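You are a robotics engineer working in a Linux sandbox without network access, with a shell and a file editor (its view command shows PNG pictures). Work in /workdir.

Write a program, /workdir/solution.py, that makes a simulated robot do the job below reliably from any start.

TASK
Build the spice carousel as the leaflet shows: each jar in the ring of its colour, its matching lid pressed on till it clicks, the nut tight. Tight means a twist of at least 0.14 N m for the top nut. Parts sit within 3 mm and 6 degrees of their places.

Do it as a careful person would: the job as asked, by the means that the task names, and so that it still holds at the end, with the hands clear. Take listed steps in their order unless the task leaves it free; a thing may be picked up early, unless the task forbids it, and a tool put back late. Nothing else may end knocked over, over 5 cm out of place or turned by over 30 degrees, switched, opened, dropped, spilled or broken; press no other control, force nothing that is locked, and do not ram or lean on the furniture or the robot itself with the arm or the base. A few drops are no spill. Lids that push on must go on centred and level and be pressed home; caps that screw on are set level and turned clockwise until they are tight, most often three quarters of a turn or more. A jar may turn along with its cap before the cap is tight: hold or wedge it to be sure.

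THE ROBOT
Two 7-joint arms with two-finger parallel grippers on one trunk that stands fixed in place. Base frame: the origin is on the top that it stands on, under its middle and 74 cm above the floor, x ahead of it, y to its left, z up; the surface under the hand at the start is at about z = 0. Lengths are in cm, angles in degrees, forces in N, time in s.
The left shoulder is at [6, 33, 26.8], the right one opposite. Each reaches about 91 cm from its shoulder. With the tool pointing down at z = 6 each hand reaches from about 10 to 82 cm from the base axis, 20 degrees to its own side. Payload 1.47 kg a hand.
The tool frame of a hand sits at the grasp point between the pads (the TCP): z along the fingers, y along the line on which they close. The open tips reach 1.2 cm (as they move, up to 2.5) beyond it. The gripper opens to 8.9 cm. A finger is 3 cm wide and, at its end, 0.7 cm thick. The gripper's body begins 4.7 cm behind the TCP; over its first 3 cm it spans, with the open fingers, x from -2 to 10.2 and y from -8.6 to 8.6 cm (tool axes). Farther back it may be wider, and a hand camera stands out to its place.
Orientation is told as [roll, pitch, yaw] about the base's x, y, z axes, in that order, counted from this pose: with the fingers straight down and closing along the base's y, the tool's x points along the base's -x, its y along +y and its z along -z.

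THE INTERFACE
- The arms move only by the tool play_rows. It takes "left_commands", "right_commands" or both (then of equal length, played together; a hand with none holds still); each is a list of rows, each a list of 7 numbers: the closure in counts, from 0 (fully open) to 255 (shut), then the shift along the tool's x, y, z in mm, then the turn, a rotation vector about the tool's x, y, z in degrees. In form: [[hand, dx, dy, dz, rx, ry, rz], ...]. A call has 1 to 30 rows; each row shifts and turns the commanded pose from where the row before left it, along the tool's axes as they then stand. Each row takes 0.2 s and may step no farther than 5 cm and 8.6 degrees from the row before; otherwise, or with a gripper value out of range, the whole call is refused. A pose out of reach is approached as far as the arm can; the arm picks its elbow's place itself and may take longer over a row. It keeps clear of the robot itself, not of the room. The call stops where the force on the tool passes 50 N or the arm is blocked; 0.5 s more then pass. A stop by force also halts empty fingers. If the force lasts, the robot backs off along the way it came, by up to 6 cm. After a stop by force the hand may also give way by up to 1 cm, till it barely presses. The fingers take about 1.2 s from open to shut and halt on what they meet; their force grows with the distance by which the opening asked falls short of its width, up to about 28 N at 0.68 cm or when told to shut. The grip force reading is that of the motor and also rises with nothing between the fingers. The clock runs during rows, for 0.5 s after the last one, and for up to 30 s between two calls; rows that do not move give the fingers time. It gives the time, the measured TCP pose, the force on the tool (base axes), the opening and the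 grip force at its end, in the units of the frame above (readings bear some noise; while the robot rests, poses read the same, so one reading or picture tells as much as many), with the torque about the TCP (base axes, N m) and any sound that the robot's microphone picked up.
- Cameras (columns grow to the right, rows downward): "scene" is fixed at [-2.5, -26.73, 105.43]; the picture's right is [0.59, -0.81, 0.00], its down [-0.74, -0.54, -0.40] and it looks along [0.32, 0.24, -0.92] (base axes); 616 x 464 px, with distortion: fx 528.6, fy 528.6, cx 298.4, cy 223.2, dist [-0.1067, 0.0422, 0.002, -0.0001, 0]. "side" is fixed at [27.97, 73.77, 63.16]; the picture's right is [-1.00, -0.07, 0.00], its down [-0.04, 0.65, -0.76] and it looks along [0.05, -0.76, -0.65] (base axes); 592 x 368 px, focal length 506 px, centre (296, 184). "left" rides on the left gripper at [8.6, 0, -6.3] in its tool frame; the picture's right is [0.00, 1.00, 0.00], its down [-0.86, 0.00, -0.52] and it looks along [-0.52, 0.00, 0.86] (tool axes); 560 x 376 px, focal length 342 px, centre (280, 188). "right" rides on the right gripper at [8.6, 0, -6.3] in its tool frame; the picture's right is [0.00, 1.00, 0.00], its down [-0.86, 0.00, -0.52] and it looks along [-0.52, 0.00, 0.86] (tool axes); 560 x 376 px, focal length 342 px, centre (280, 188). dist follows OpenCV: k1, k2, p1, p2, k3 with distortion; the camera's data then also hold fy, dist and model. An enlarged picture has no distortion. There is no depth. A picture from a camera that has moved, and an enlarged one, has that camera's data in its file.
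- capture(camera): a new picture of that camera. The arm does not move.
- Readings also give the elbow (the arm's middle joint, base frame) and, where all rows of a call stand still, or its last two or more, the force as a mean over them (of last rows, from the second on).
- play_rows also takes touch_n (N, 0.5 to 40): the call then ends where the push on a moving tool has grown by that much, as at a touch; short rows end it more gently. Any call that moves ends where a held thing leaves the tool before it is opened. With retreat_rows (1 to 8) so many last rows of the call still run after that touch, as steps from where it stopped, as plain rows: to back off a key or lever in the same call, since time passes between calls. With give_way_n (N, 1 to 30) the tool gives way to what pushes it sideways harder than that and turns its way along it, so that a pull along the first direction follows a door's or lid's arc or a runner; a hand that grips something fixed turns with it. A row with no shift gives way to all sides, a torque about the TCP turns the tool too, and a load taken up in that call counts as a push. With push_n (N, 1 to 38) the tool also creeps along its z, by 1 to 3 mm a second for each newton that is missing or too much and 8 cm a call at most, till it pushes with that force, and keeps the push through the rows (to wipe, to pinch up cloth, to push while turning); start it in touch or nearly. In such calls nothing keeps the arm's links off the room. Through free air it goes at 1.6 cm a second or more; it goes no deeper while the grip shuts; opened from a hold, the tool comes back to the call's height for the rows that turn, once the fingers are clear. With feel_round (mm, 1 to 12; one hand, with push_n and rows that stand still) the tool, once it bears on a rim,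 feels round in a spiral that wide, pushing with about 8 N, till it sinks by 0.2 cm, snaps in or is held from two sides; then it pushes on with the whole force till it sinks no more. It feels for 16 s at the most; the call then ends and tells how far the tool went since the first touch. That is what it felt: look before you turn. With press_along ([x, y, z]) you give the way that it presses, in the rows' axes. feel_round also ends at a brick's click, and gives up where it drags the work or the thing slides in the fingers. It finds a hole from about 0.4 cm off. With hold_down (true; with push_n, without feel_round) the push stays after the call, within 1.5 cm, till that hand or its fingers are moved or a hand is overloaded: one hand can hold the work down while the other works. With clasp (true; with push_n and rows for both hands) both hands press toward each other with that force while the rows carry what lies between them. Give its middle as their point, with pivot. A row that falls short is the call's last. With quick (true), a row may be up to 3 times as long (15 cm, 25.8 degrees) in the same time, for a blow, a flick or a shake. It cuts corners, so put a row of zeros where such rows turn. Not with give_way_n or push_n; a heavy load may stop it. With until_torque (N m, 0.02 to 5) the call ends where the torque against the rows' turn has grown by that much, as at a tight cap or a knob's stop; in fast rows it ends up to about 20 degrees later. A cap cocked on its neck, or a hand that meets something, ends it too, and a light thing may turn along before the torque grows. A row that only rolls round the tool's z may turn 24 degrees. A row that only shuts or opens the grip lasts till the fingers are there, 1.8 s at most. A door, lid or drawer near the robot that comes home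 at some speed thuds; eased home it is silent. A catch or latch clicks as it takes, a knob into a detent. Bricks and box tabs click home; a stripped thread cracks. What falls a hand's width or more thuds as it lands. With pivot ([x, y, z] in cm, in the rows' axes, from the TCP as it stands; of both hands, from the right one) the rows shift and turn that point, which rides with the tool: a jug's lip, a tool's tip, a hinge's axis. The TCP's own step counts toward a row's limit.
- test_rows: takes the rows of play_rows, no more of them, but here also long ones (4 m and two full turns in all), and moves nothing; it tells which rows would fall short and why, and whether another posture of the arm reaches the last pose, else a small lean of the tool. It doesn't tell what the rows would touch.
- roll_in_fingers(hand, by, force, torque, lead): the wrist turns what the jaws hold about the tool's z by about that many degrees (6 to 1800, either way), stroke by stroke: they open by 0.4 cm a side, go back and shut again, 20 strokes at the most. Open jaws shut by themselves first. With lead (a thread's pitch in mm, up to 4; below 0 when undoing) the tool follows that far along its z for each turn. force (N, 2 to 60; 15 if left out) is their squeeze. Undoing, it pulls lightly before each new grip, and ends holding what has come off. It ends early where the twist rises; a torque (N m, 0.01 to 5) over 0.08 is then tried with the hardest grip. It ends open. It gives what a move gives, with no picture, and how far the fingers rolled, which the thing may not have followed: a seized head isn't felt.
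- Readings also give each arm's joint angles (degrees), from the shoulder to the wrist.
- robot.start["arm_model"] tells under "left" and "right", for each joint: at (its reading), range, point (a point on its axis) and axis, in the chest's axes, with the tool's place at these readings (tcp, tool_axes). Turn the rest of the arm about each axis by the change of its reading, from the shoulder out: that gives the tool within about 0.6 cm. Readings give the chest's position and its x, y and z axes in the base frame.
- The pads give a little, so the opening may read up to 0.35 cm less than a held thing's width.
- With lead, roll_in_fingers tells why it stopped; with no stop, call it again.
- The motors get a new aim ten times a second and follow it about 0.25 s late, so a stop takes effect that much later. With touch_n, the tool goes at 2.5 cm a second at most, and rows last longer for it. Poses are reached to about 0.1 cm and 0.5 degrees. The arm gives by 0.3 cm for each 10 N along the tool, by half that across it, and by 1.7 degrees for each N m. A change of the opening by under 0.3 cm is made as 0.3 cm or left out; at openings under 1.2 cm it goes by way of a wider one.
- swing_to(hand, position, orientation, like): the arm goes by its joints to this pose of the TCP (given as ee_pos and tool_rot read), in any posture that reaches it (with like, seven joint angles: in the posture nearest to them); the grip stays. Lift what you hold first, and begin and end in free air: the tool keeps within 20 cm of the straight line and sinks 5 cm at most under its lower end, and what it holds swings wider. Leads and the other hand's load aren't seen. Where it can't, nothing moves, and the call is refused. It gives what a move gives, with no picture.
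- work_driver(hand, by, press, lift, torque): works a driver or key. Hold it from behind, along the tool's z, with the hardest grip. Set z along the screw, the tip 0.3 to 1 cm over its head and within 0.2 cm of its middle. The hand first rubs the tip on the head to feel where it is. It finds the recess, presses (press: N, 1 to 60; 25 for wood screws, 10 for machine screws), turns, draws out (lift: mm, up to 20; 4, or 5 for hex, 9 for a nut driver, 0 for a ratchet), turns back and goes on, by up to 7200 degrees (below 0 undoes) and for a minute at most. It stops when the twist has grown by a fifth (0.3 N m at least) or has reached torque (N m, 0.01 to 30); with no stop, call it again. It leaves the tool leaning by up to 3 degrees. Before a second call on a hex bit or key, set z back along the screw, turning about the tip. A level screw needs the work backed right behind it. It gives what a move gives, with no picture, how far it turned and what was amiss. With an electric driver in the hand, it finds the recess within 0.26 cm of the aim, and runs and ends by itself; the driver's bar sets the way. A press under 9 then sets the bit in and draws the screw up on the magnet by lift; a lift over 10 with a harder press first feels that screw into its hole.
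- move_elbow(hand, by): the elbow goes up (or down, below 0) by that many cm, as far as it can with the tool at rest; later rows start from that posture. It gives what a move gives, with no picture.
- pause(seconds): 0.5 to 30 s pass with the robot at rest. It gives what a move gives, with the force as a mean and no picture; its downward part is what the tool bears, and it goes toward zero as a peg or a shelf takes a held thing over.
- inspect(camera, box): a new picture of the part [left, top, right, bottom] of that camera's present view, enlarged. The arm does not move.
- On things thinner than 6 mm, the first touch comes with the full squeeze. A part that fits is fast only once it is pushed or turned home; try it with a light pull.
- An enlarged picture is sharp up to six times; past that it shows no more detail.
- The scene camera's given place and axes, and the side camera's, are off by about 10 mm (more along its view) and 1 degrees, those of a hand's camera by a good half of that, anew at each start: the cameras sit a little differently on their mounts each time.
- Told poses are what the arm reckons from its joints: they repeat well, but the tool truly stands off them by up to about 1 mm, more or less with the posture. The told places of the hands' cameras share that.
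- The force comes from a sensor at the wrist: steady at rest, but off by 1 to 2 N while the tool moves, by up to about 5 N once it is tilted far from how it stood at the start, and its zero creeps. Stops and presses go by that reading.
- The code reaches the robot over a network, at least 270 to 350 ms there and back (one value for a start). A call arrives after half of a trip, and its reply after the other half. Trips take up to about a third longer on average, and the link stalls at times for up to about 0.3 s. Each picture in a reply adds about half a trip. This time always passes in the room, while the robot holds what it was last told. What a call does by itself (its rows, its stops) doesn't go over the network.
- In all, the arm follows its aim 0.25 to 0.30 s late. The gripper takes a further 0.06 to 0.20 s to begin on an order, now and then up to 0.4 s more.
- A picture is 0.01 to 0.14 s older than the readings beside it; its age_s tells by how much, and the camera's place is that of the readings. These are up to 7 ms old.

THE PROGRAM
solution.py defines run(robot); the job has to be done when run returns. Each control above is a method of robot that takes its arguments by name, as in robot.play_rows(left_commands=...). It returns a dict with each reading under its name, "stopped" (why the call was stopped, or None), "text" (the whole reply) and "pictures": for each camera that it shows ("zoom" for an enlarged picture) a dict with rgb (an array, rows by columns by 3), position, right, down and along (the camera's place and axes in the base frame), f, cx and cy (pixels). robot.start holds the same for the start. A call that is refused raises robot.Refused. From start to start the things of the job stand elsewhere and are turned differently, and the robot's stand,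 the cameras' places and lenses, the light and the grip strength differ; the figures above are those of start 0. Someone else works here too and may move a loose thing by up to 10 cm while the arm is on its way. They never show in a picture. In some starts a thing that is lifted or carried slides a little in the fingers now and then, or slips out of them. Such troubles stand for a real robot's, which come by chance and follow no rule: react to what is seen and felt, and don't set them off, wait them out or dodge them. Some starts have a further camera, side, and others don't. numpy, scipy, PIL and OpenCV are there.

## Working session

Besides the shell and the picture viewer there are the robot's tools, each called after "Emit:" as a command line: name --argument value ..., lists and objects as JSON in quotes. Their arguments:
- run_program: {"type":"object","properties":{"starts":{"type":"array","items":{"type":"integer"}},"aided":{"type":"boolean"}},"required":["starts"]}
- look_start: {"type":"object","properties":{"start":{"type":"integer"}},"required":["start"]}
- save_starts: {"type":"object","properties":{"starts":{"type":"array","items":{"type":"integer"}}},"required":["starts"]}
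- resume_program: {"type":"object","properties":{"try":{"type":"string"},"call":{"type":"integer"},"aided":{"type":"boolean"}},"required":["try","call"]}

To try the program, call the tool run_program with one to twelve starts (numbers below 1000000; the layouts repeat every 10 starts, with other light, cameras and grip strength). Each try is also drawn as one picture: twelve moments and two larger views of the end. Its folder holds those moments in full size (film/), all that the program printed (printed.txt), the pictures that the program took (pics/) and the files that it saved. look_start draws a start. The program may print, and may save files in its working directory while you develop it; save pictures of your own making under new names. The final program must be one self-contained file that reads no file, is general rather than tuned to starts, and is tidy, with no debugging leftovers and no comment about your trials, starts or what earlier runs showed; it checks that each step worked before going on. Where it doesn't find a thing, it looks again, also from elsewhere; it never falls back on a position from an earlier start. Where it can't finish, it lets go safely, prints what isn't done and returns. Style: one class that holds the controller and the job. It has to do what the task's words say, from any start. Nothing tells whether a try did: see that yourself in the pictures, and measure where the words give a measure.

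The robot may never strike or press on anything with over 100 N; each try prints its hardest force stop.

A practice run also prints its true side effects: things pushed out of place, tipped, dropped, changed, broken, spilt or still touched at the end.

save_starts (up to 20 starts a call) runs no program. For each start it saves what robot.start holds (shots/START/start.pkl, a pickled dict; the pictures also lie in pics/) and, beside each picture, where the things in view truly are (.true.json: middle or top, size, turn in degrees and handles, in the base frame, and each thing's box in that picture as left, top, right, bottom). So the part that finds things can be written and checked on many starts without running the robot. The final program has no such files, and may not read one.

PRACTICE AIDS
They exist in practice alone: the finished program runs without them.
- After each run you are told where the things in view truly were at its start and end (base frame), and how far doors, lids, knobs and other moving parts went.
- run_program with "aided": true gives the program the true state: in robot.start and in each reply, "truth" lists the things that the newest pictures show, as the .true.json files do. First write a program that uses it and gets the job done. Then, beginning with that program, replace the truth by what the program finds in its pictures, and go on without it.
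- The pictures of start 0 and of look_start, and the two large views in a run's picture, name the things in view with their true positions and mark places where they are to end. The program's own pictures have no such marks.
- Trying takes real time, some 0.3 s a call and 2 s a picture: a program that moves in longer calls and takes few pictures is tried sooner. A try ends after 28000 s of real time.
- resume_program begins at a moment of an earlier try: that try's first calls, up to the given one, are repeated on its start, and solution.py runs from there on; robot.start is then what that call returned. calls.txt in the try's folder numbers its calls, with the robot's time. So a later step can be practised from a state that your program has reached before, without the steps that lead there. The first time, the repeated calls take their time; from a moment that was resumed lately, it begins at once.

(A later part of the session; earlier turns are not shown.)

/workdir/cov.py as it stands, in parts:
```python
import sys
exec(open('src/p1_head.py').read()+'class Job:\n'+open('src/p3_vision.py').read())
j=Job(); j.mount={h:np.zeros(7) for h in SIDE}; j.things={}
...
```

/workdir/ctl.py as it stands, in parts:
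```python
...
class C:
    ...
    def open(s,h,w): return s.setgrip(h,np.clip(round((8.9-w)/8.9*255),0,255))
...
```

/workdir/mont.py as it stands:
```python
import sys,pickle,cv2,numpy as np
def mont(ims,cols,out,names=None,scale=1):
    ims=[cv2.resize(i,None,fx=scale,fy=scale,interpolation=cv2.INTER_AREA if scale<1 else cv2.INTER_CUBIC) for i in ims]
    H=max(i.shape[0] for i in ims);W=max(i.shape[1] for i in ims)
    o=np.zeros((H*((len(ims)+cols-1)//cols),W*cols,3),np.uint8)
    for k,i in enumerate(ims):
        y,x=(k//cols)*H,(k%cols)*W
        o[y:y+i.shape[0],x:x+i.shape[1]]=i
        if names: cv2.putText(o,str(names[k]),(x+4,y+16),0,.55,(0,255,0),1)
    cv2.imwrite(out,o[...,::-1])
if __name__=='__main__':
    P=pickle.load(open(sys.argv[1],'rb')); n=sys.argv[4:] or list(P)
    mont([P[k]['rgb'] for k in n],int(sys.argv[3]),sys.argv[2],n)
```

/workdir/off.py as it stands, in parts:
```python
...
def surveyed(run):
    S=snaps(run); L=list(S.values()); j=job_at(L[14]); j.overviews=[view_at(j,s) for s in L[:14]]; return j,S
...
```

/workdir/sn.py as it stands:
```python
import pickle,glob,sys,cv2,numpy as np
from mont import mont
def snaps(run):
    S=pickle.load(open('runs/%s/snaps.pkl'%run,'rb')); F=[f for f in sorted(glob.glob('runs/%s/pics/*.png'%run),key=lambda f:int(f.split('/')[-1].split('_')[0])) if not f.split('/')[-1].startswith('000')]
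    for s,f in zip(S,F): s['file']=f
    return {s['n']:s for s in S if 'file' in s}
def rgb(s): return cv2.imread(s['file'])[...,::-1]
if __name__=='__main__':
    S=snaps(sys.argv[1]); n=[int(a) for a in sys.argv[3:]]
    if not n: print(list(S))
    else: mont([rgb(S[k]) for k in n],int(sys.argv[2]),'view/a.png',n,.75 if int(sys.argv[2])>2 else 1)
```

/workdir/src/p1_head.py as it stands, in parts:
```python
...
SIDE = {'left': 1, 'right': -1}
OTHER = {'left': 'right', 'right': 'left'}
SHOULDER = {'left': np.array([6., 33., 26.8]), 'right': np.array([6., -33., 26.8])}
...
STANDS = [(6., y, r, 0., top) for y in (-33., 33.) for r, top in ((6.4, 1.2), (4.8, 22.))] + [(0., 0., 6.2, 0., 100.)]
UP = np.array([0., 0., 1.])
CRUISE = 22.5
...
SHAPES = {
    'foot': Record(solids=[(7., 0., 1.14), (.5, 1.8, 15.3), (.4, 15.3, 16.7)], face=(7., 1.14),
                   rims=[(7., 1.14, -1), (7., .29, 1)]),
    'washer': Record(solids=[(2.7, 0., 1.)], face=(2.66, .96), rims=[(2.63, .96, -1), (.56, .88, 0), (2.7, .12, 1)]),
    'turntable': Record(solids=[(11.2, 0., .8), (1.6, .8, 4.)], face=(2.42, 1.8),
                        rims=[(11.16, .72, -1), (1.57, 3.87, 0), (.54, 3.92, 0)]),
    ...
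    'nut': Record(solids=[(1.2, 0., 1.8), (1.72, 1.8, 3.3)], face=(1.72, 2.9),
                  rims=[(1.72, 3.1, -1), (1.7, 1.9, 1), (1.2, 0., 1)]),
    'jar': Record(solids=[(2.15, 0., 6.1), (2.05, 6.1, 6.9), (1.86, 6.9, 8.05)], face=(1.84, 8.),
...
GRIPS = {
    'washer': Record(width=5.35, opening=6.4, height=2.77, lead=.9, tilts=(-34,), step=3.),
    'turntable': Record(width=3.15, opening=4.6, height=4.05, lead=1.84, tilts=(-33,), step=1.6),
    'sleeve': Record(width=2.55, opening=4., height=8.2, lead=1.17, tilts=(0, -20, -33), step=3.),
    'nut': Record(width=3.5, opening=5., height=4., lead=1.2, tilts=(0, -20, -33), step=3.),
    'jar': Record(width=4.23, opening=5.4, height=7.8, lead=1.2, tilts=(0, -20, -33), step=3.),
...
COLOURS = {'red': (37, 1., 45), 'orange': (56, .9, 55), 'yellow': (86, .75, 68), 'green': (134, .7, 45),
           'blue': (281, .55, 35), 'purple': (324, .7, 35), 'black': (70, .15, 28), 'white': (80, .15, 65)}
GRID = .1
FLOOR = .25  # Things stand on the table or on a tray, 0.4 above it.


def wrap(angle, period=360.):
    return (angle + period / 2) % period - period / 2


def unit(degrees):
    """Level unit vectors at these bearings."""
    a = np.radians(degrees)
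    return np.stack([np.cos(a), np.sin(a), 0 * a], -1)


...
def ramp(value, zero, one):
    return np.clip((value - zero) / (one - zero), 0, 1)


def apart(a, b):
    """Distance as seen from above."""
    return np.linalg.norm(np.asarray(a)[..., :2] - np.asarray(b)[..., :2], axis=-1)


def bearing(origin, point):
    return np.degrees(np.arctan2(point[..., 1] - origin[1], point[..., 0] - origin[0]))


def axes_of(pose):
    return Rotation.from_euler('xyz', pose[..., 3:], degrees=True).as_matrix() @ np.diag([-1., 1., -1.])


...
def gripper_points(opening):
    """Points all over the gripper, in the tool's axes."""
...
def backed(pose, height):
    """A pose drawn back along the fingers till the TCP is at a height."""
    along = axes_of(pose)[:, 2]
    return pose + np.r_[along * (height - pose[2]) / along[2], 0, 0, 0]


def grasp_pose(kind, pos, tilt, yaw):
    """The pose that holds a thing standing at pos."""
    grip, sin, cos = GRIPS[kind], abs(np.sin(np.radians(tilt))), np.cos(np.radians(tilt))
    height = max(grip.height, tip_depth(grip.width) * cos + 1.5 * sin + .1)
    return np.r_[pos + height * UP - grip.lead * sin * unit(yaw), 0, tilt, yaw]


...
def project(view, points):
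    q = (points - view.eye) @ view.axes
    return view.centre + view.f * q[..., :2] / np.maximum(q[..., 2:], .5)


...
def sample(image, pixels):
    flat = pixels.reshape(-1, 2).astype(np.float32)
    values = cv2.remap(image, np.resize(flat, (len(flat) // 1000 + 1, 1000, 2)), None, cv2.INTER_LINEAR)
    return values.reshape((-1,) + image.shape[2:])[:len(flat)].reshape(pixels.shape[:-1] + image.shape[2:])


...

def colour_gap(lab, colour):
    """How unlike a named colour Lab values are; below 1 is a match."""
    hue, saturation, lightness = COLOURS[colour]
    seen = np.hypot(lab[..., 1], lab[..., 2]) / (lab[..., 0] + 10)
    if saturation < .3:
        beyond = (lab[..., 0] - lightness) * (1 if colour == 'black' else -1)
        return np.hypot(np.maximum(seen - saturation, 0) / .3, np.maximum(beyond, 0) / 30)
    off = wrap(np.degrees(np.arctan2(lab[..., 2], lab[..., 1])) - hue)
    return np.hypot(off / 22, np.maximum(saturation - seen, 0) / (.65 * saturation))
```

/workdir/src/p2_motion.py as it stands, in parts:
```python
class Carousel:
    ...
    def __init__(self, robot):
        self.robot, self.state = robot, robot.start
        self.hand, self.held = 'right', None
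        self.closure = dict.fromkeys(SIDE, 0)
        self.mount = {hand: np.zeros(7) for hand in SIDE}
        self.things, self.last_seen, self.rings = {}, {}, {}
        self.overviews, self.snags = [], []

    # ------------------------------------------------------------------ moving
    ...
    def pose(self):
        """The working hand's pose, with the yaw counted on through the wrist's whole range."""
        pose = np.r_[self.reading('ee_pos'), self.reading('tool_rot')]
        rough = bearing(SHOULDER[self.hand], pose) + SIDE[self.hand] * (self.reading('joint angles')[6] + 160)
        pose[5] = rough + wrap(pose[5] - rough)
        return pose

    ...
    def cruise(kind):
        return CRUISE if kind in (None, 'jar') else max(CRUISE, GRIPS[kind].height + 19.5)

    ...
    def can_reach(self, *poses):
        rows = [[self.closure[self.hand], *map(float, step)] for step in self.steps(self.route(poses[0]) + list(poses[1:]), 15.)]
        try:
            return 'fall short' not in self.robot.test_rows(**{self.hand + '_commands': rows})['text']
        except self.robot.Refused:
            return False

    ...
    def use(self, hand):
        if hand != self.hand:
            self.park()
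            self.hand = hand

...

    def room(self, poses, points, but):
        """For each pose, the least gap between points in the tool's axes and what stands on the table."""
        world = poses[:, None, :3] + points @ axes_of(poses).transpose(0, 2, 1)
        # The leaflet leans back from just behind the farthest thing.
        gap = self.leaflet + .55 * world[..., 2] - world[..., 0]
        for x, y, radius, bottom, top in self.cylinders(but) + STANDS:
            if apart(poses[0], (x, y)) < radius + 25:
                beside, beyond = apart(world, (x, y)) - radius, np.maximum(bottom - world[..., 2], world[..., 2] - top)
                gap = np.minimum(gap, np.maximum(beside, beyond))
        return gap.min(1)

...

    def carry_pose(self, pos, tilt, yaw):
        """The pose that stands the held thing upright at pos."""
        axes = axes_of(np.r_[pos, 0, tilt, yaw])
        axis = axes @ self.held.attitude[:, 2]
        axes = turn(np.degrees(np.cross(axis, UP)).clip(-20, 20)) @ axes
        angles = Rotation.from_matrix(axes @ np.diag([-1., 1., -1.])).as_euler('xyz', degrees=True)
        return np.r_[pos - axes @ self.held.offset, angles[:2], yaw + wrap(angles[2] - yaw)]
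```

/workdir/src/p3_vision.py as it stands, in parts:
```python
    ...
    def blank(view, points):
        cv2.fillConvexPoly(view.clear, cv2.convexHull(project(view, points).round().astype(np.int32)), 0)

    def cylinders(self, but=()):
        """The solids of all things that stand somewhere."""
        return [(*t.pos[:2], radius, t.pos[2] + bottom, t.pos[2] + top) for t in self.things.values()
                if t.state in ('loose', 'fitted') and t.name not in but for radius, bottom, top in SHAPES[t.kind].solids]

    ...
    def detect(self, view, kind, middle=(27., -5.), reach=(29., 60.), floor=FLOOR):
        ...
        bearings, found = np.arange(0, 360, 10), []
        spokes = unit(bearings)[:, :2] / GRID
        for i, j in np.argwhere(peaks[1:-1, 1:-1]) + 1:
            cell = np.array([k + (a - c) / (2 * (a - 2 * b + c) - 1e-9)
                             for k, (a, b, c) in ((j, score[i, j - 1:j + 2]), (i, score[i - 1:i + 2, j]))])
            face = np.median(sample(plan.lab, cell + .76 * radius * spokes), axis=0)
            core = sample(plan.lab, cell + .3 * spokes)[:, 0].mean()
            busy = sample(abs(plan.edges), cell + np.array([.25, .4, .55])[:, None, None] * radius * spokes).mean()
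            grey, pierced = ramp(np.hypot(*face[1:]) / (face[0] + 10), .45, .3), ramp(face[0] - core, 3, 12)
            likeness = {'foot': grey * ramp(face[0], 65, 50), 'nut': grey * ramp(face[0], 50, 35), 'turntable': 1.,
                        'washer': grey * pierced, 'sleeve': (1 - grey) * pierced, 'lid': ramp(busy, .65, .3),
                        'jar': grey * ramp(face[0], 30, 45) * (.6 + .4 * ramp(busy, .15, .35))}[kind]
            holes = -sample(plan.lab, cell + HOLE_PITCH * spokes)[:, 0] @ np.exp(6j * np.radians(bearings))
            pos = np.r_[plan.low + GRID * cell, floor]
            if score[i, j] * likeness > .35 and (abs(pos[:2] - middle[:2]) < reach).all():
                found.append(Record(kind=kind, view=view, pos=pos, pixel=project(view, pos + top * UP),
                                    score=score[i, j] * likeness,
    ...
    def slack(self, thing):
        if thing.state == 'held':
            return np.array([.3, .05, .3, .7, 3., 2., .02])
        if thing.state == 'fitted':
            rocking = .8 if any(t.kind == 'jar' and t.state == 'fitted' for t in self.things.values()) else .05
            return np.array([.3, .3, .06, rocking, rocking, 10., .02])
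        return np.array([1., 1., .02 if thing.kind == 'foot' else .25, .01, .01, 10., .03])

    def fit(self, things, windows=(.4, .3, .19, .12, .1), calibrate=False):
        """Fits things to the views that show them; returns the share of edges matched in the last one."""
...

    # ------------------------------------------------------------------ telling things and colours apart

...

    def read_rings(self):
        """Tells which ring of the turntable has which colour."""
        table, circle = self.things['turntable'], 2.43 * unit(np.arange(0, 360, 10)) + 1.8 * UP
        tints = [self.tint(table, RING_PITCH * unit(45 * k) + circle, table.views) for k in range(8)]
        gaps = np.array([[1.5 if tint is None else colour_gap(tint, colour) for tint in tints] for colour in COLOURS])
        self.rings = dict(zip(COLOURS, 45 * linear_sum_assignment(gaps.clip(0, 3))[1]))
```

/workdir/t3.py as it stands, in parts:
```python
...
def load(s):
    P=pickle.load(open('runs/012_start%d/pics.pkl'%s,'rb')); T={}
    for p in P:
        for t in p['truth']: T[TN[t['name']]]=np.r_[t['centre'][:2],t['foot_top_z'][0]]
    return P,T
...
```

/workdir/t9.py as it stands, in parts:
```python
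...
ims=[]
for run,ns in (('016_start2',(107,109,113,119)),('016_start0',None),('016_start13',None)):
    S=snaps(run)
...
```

View /workdir/view/a.png

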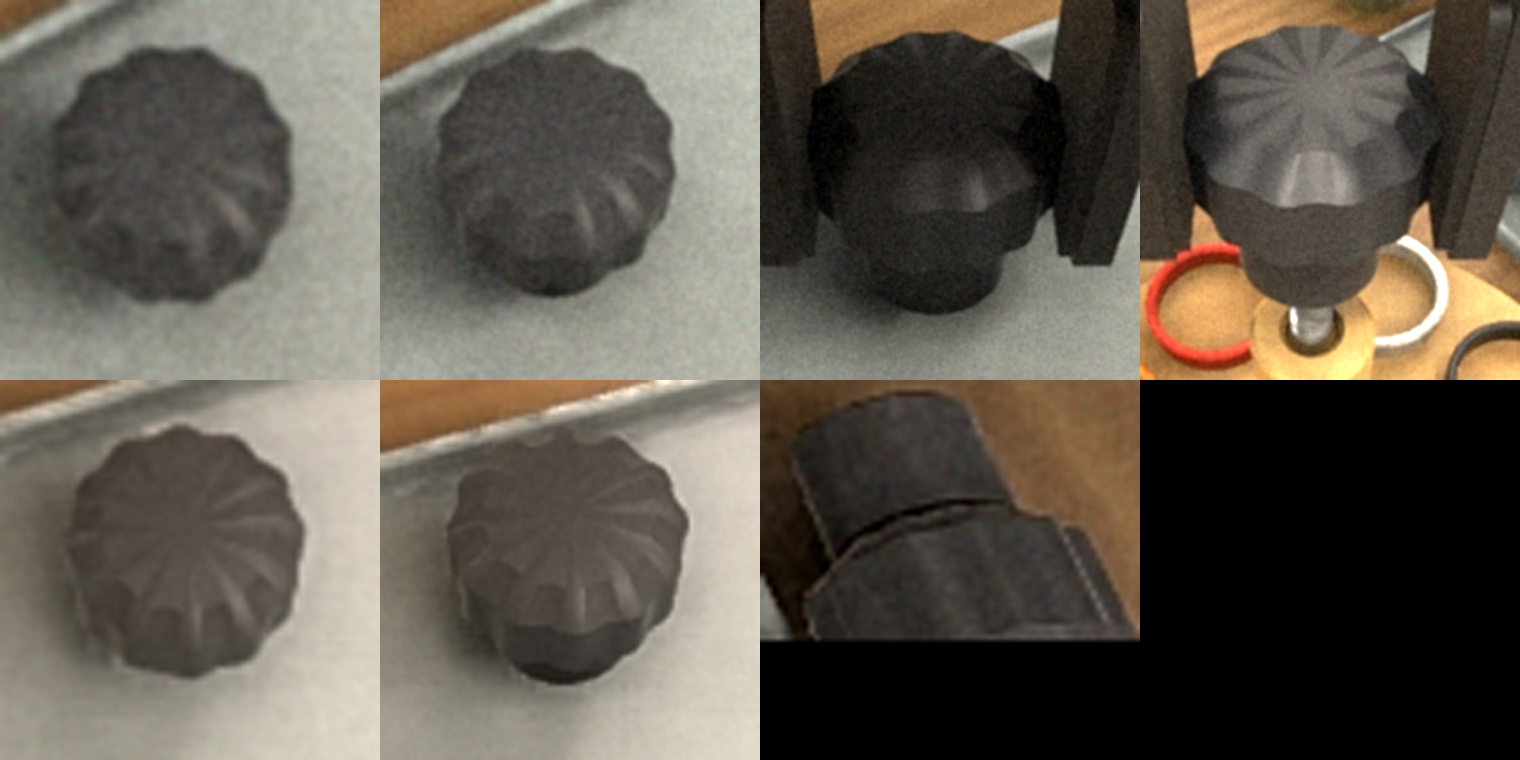

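```bash
cd /workdir; cp -r src src_v1; python3 - <<'E'
import re
def sub(path, pairs):
    s=open(path).read()
    for a,b in pairs:
        assert s.count(a)==1,(path,a,s.count(a))
        s=s.replace(a,b)
    open(path,'w').write(s)
sub('src/p1_head.py',[
("rims=[(2.63, .96, -1), (.56, .88, 0), (2.7, .12, 1)]),","\n                     rims=[(2.62, 1., 0), (2.7, .66, 1), (2.7, .33, 1), (2.7, .06, 1)]),"),
("face=(2.66, .96), \n","face=(2.66, .96),\n"),
("rims=[(1.72, 3.1, -1), (1.7, 1.9, 1), (1.2, 0., 1)]","rims=[(1.74, 3.05, 0), (1.72, 1.85, 1), (1.2, 0., 1)]"),
("tilts=(-34,), step=3.","tilts=(-34, -17, 0), step=3."),
("width=3.5, opening=5.","width=3.52, opening=5."),
("FLOOR = .25  # Things stand on the table or on a tray, 0.4 above it.\n",
 "TRAY_FLOOR, TRAY_RIM = .4, 1.2\nFLOOR = .25  # Things stand on the table or on a tray.\nMAP_CORNER, MAP_CELL = np.array([-10., -70.]), .2\n"),
('''def colour_gap(lab, colour):''','''def hull(pos, rot, solid, margin):
    """Points that enclose a solid (radius, bottom, top) of a thing."""
    radius, bottom, top = solid
    circle = (radius + margin) * unit(np.arange(0, 360, 10))
    return pos + np.vstack([circle + (bottom - margin) * UP, circle + (top + margin) * UP]) @ rot.T


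def saturation(lab):
    return np.hypot(lab[..., 1], lab[..., 2]) / (lab[..., 0] + 10)


def colour_gap(lab, colour):'''),
('''    hue, saturation, lightness = COLOURS[colour]
    seen = np.hypot(lab[..., 1], lab[..., 2]) / (lab[..., 0] + 10)
    if saturation < .3:''','''    hue, depth, lightness = COLOURS[colour]
    if depth < .3:'''),
("np.maximum(seen - saturation, 0) / .3","np.maximum(saturation(lab) - depth, 0) / .3"),
("np.maximum(saturation - seen, 0) / (.65 * saturation)","np.maximum(depth - saturation(lab), 0) / (.65 * depth)"),
])
s=open('src/p2_motion.py').read()
i=s.index("    def room(self"); k=s.index("    def carry_pose")
s=s[:i]+'''    def inside(self, points):
        """How far points lie inside (above 0) or outside a tray."""
        return sample(self.trays, (points[..., :2] - MAP_CORNER) / MAP_CELL)

    def room(self, poses, points, pos, but):
        """For each pose, the least gap between points in the tool's axes and what stands round pos."""
        world = poses[:, None, :3] + points @ axes_of(poses).transpose(0, 2, 1)
        # The leaflet leans back from just behind the farthest thing.
        gap = self.leaflet + .55 * world[..., 2] - world[..., 0]
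        gap = np.minimum(gap, np.maximum(np.sign(self.inside(pos)) * self.inside(world) - .35, world[..., 2] - TRAY_RIM))
        rings = [(*t.pos[:2], 10.9, t.pos[2], t.pos[2] + 1.8) for t in self.things.values()
                 if t.kind == 'turntable' and t.state != 'held' and t.name not in but]
        for x, y, radius, bottom, top in self.cylinders(but) + STANDS + rings:
            if apart(pos, (x, y)) < radius + 25:
                beside, beyond = apart(world, (x, y)) - radius, np.maximum(bottom - world[..., 2], world[..., 2] - top)
                gap = np.minimum(gap, np.maximum(beside, beyond))
        return gap.min(1)

    def stances(self, hand, kind, pos, tilts, but, rises=(0.,)):
        """The ways for a hand to hold a thing standing at pos, with their costs. A rise is a grip so much higher up."""
        grip, shoulder, found = GRIPS[kind], SHOULDER[hand], []
        gripper, around = gripper_points(grip.opening), np.arange(20, 296, 5)
        swept = np.vstack([gripper - back * UP for back in (0, 2, 5, 9)])
        yaws = bearing(shoulder, pos) + SIDE[hand] * around
        for tilt, rise in product(tilts, rises):
            poses = np.array([grasp_pose(kind, pos + rise * UP, tilt, yaw) for yaw in yaws])
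            room = self.room(poses, swept, pos, but)
            wrist = apart(poses[:, :3] - 25 * axes_of(poses)[:, :, 2], shoulder)
            cost = 4 * ramp(room, 1.2, .1) ** 2 + ramp(wrist, 24, 17) + 2 * ramp(wrist, 55, 72) + abs(tilt) / 30 + 2 * rise
            cost += .5 * ramp(abs(around - 157), 100, 140) + 2 * ramp(-SIDE[hand] * pos[1], 0, 25)
            cost += abs(yaws - self.pose()[5]) / 500 if hand == self.hand else .6
            cost += ramp(apart(pos, shoulder), 17, 12) * abs(around - 180) / 30 + 9 * ramp(apart(pos, SHOULDER[OTHER[hand]]), 26, 20)
            for snag in self.snags:
                cost += 3 * (apart(snag, pos) < 2) * (abs(snag[4] - tilt) < 5) * ramp(abs(wrap(yaws - snag[5], 180)), 50, 20)
            found += [Record(cost=cost[k], hand=hand, pose=poses[k], tilt=tilt, yaw=yaws[k], rise=rise)
                      for k in np.flatnonzero((room > .1) & (wrist > 16.5) & (wrist < 72))]
        return found

    def choose(self, stances, kind):
        """The best of the stances that the arm can reach; its hand becomes the working one."""
        for _ in range(min(len(stances), 16)):
            best = min(stances, key=lambda stance: stance.cost)
            self.use(best.hand)
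            hover = np.r_[best.pose[:2], self.cruise(kind), best.pose[3:]] if self.held else backed(best.pose, CRUISE)
            if self.can_reach(hover, best.pose):
                return best
            for stance in stances:
                if (stance.hand, stance.tilt) == (best.hand, best.tilt):
                    stance.cost += .5 + 50 * (abs(stance.yaw - best.yaw) < 12)
        raise RuntimeError(f'there is no room or reach for the {kind}')

'''+s[k:]
s=s.replace("self.overviews, self.snags = [], []","self.snags = []\n        self.trays, self.leaflet = None, None")
open('src/p2_motion.py','w').write(s)
sub('src/p3_vision.py',[
("ramp(np.hypot(*face[1:]) / (face[0] + 10), .45, .3)","ramp(saturation(face), .45, .3)"),
('''            return np.array([.3, .05, .3, .7, 3., 2., .02])''','''            return np.array([.3, .05, .3, .7, .7 if thing.kind == 'nut' else 3., 2., .02])'''),
('''    # ------------------------------------------------------------------ telling things''','''    def best_fit(self, thing, shifts):
        """Fits a thing from its place and, unless that matches well, from places so far off; keeps the best."""
        pos, rot, fits = thing.pos, thing.rot, []
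        for shift in [np.zeros(3), *shifts]:
            thing.pos, thing.rot = pos + shift, rot
            match = self.fit([thing])
            fits.append(Record(match=match, pos=thing.pos, rot=thing.rot))
            if match > .92:
                break
        best = max(fits, key=lambda fit: fit.match - .1 * np.linalg.norm(fit.pos - pos))
        thing.pos, thing.rot = best.pos, best.rot
        return best.match

    # ------------------------------------------------------------------ telling things'''),
('''    def read_rings(self):''','''    def map_trays(self, views):
        """Maps the trays, which are grey where the table is not."""
        cells = np.stack(np.meshgrid(np.arange(400), np.arange(700)), -1) * MAP_CELL + MAP_CORNER
        coloured = grey = 0
        for view in views:
            bare = Record(**{**vars(view), 'clear': view.clear.copy()})
            for thing in self.things.values():
                for solid in SHAPES[thing.kind].solids:
                    self.blank(bare, hull(thing.pos, thing.rot, solid, .25))
            shade = (saturation(view.lab) - .28) * bare.clear
            shades = [sample(shade, project(view, np.insert(cells, 2, height, -1))) for height in (0., TRAY_RIM)]
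            coloured, grey = coloured + (np.max(shades, 0) > 0), grey + (shades[0] < 0)
        table = cv2.morphologyEx(np.uint8(coloured > 1), cv2.MORPH_OPEN, np.ones((2, 2)))
        _, labels, stats, _ = cv2.connectedComponentsWithStats(table)
        table *= stats[labels, cv2.CC_STAT_AREA] * MAP_CELL ** 2 > 60
        grey = cv2.morphologyEx(np.uint8((grey > 1) & (table == 0)), cv2.MORPH_OPEN, np.ones((4, 4)))
        for contour in cv2.findContours(grey, cv2.RETR_EXTERNAL, cv2.CHAIN_APPROX_SIMPLE)[0]:
            cv2.fillConvexPoly(grey, cv2.convexHull(contour), 1)
        grey[table > 0] = 0
        self.trays = MAP_CELL * (cv2.distanceTransform(grey, cv2.DIST_L2, 5) - cv2.distanceTransform(1 - grey, cv2.DIST_L2, 5))

    def read_rings(self):'''),
])
E
cat > t7.py <<'E'
from off import *
ims=[]
for run in ('016_start0','016_start2','016_start13'):
    j,S=surveyed(run); t0=time.time(); j.map_trays(j.overviews); print(time.time()-t0)
    d=j.trays.T[::-1,::-1]; im=np.repeat((128+d*25).clip(0,255).astype(np.uint8)[...,None],3,2); im[abs(d)<.21]=(255,0,0)
    for t in j.things.values():
        c=(t.pos[:2]-MAP_CORNER)/MAP_CELL; cv2.circle(im,(int(699-c[1]),int(399-c[0])),int(SHAPES[t.kind].solids[0][0]*5),(0,200,0))
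    ims.append(im)
mont(ims,2,'view/a.png')
E
python3 t7.py
```

```text
0.4384737014770508
0.3551194667816162
0.3150973320007324
```

View /workdir/view/a.png

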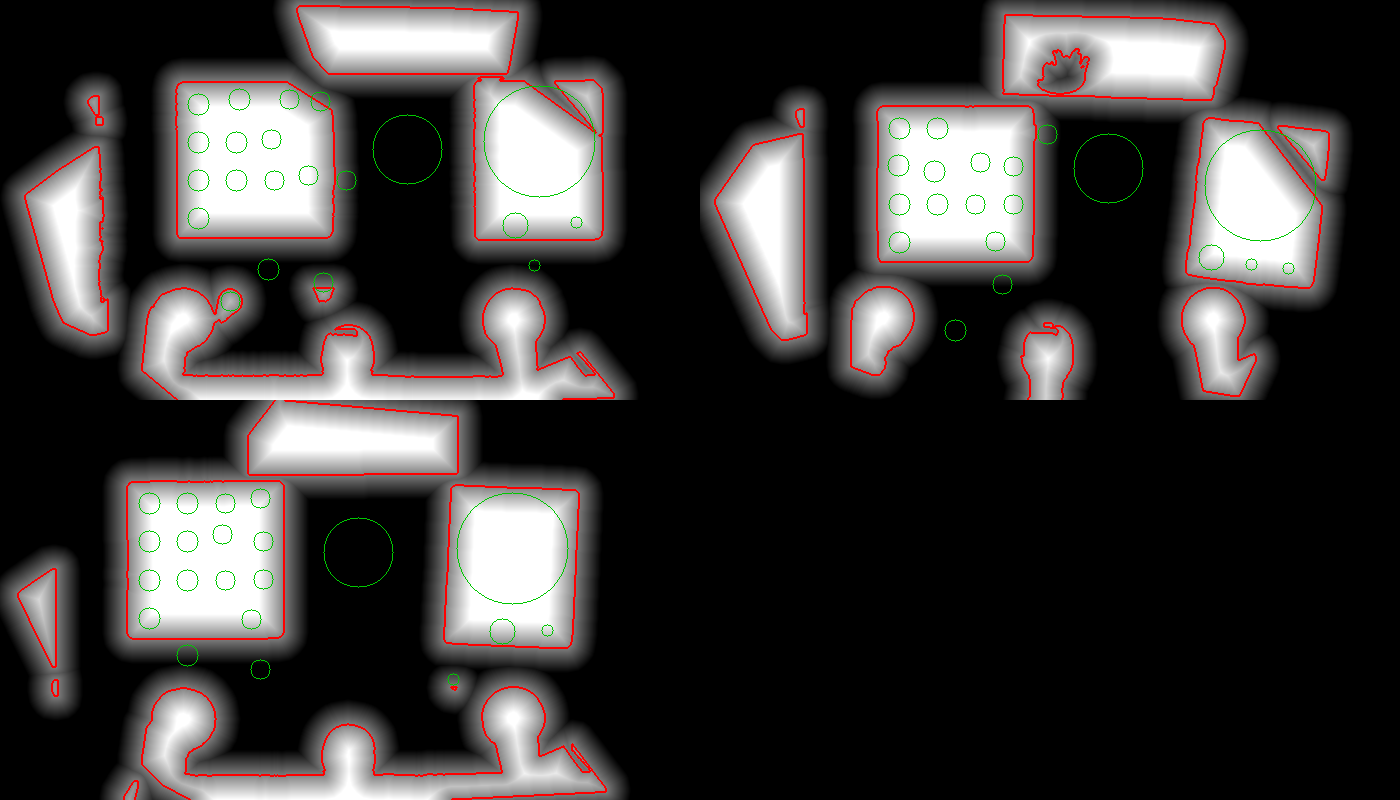

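```bash
cd /workdir; python3 - <<'E'
s=open('src/p3_vision.py').read()
i=s.index("        grey = cv2.morphologyEx(np.uint8((grey > 1)"); k=s.index("    def read_rings")
s=s[:i]+'''        open_ground = np.all([apart(cells, stand) > stand[2] + .5 for stand in STANDS], 0) & (cells[..., 0] > 9) & (table == 0)
        grey, trays = cv2.morphologyEx(np.uint8(open_ground & (grey > 1)), cv2.MORPH_OPEN, np.ones((4, 4))), np.zeros_like(table)
        for contour in cv2.findContours(grey, cv2.RETR_EXTERNAL, cv2.CHAIN_APPROX_SIMPLE)[0]:
            if cv2.contourArea(cv2.convexHull(contour)) * MAP_CELL ** 2 > 250:
                cv2.fillConvexPoly(trays, cv2.boxPoints(cv2.minAreaRect(contour)).round().astype(np.int32), 1)
        trays[table > 0] = 0
        self.trays = MAP_CELL * (cv2.distanceTransform(trays, cv2.DIST_L2, 5) - cv2.distanceTransform(1 - trays, cv2.DIST_L2, 5))

'''+s[k:]
open('src/p3_vision.py','w').write(s)
E
python3 t7.py
python3 - <<'E'
import json,glob,numpy as np
for s in range(10):
    T={}
    for f in glob.glob('/workdir/shots/%d/pics/*.true.json'%s):
        for t in json.load(open(f))['things']: T[t['name']]=t
    f=np.array(T['carousel foot']['centre'][:2])
    d=sorted((round(float(np.linalg.norm(np.array(t['centre'][:2])-f)),1),n) for n,t in T.items() if n!='carousel foot')
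    print(s,f,d[:2],'washer',T.get('thrust washer',{}).get('centre'),'tt',T['spice turntable']['centre'][:2],len(T))
E
```

```text
0.44774484634399414
0.37560439109802246
0.3639822006225586
0 [ 39.9 -11.7] [(13.6, 'sesame jar'), (19.7, 'turmeric jar')] washer [24.8, -33.3, 0.9] tt [41.4, -38.0] 16
1 [ 34.9 -15. ] [(17.2, 'cayenne jar'), (18.2, 'poppy jar')] washer None tt [36.4, -43.0] 16
2 [ 36.2 -11.8] [(13.8, 'turmeric jar'), (18.9, 'cayenne jar')] washer [18.3, -32.5, 0.9] tt [32.9, -42.3] 16
3 [39.1 -1.8] [(19.0, 'cayenne jar'), (19.6, 'poppy jar')] washer [23.4, -30.8, 0.9] tt [40.0, -32.8] 16
4 [ 41.4 -14.3] [(17.8, 'mace jar'), (21.4, 'cayenne jar')] washer [23.2, -33.9, 0.9] tt [40.0, -37.5] 16
5 [37.8 -8.6] [(16.1, 'cayenne jar'), (17.1, 'poppy jar')] washer [22.5, -32.9, 0.9] tt [37.8, -41.8] 16
6 [ 41.8 -14.2] [(14.7, 'cayenne jar'), (20.0, 'mace jar')] washer [16.2, -26.6, 0.5] tt [41.4, -38.0] 16
7 [ 32.2 -10.3] [(16.1, 'poppy jar'), (19.7, 'cayenne jar')] washer [25.2, -33.5, 0.9] tt [41.4, -38.0] 16
8 [ 34.8 -13.8] [(14.7, 'turmeric jar'), (20.0, 'thrust washer')] washer [25.3, -31.4, 0.9] tt [41.1, -39.3] 16
9 [ 34.5 -13.2] [(15.8, 'poppy jar'), (16.5, 'cayenne jar')] washer [23.8, -35.0, 0.9] tt [40.8, -42.4] 16
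```

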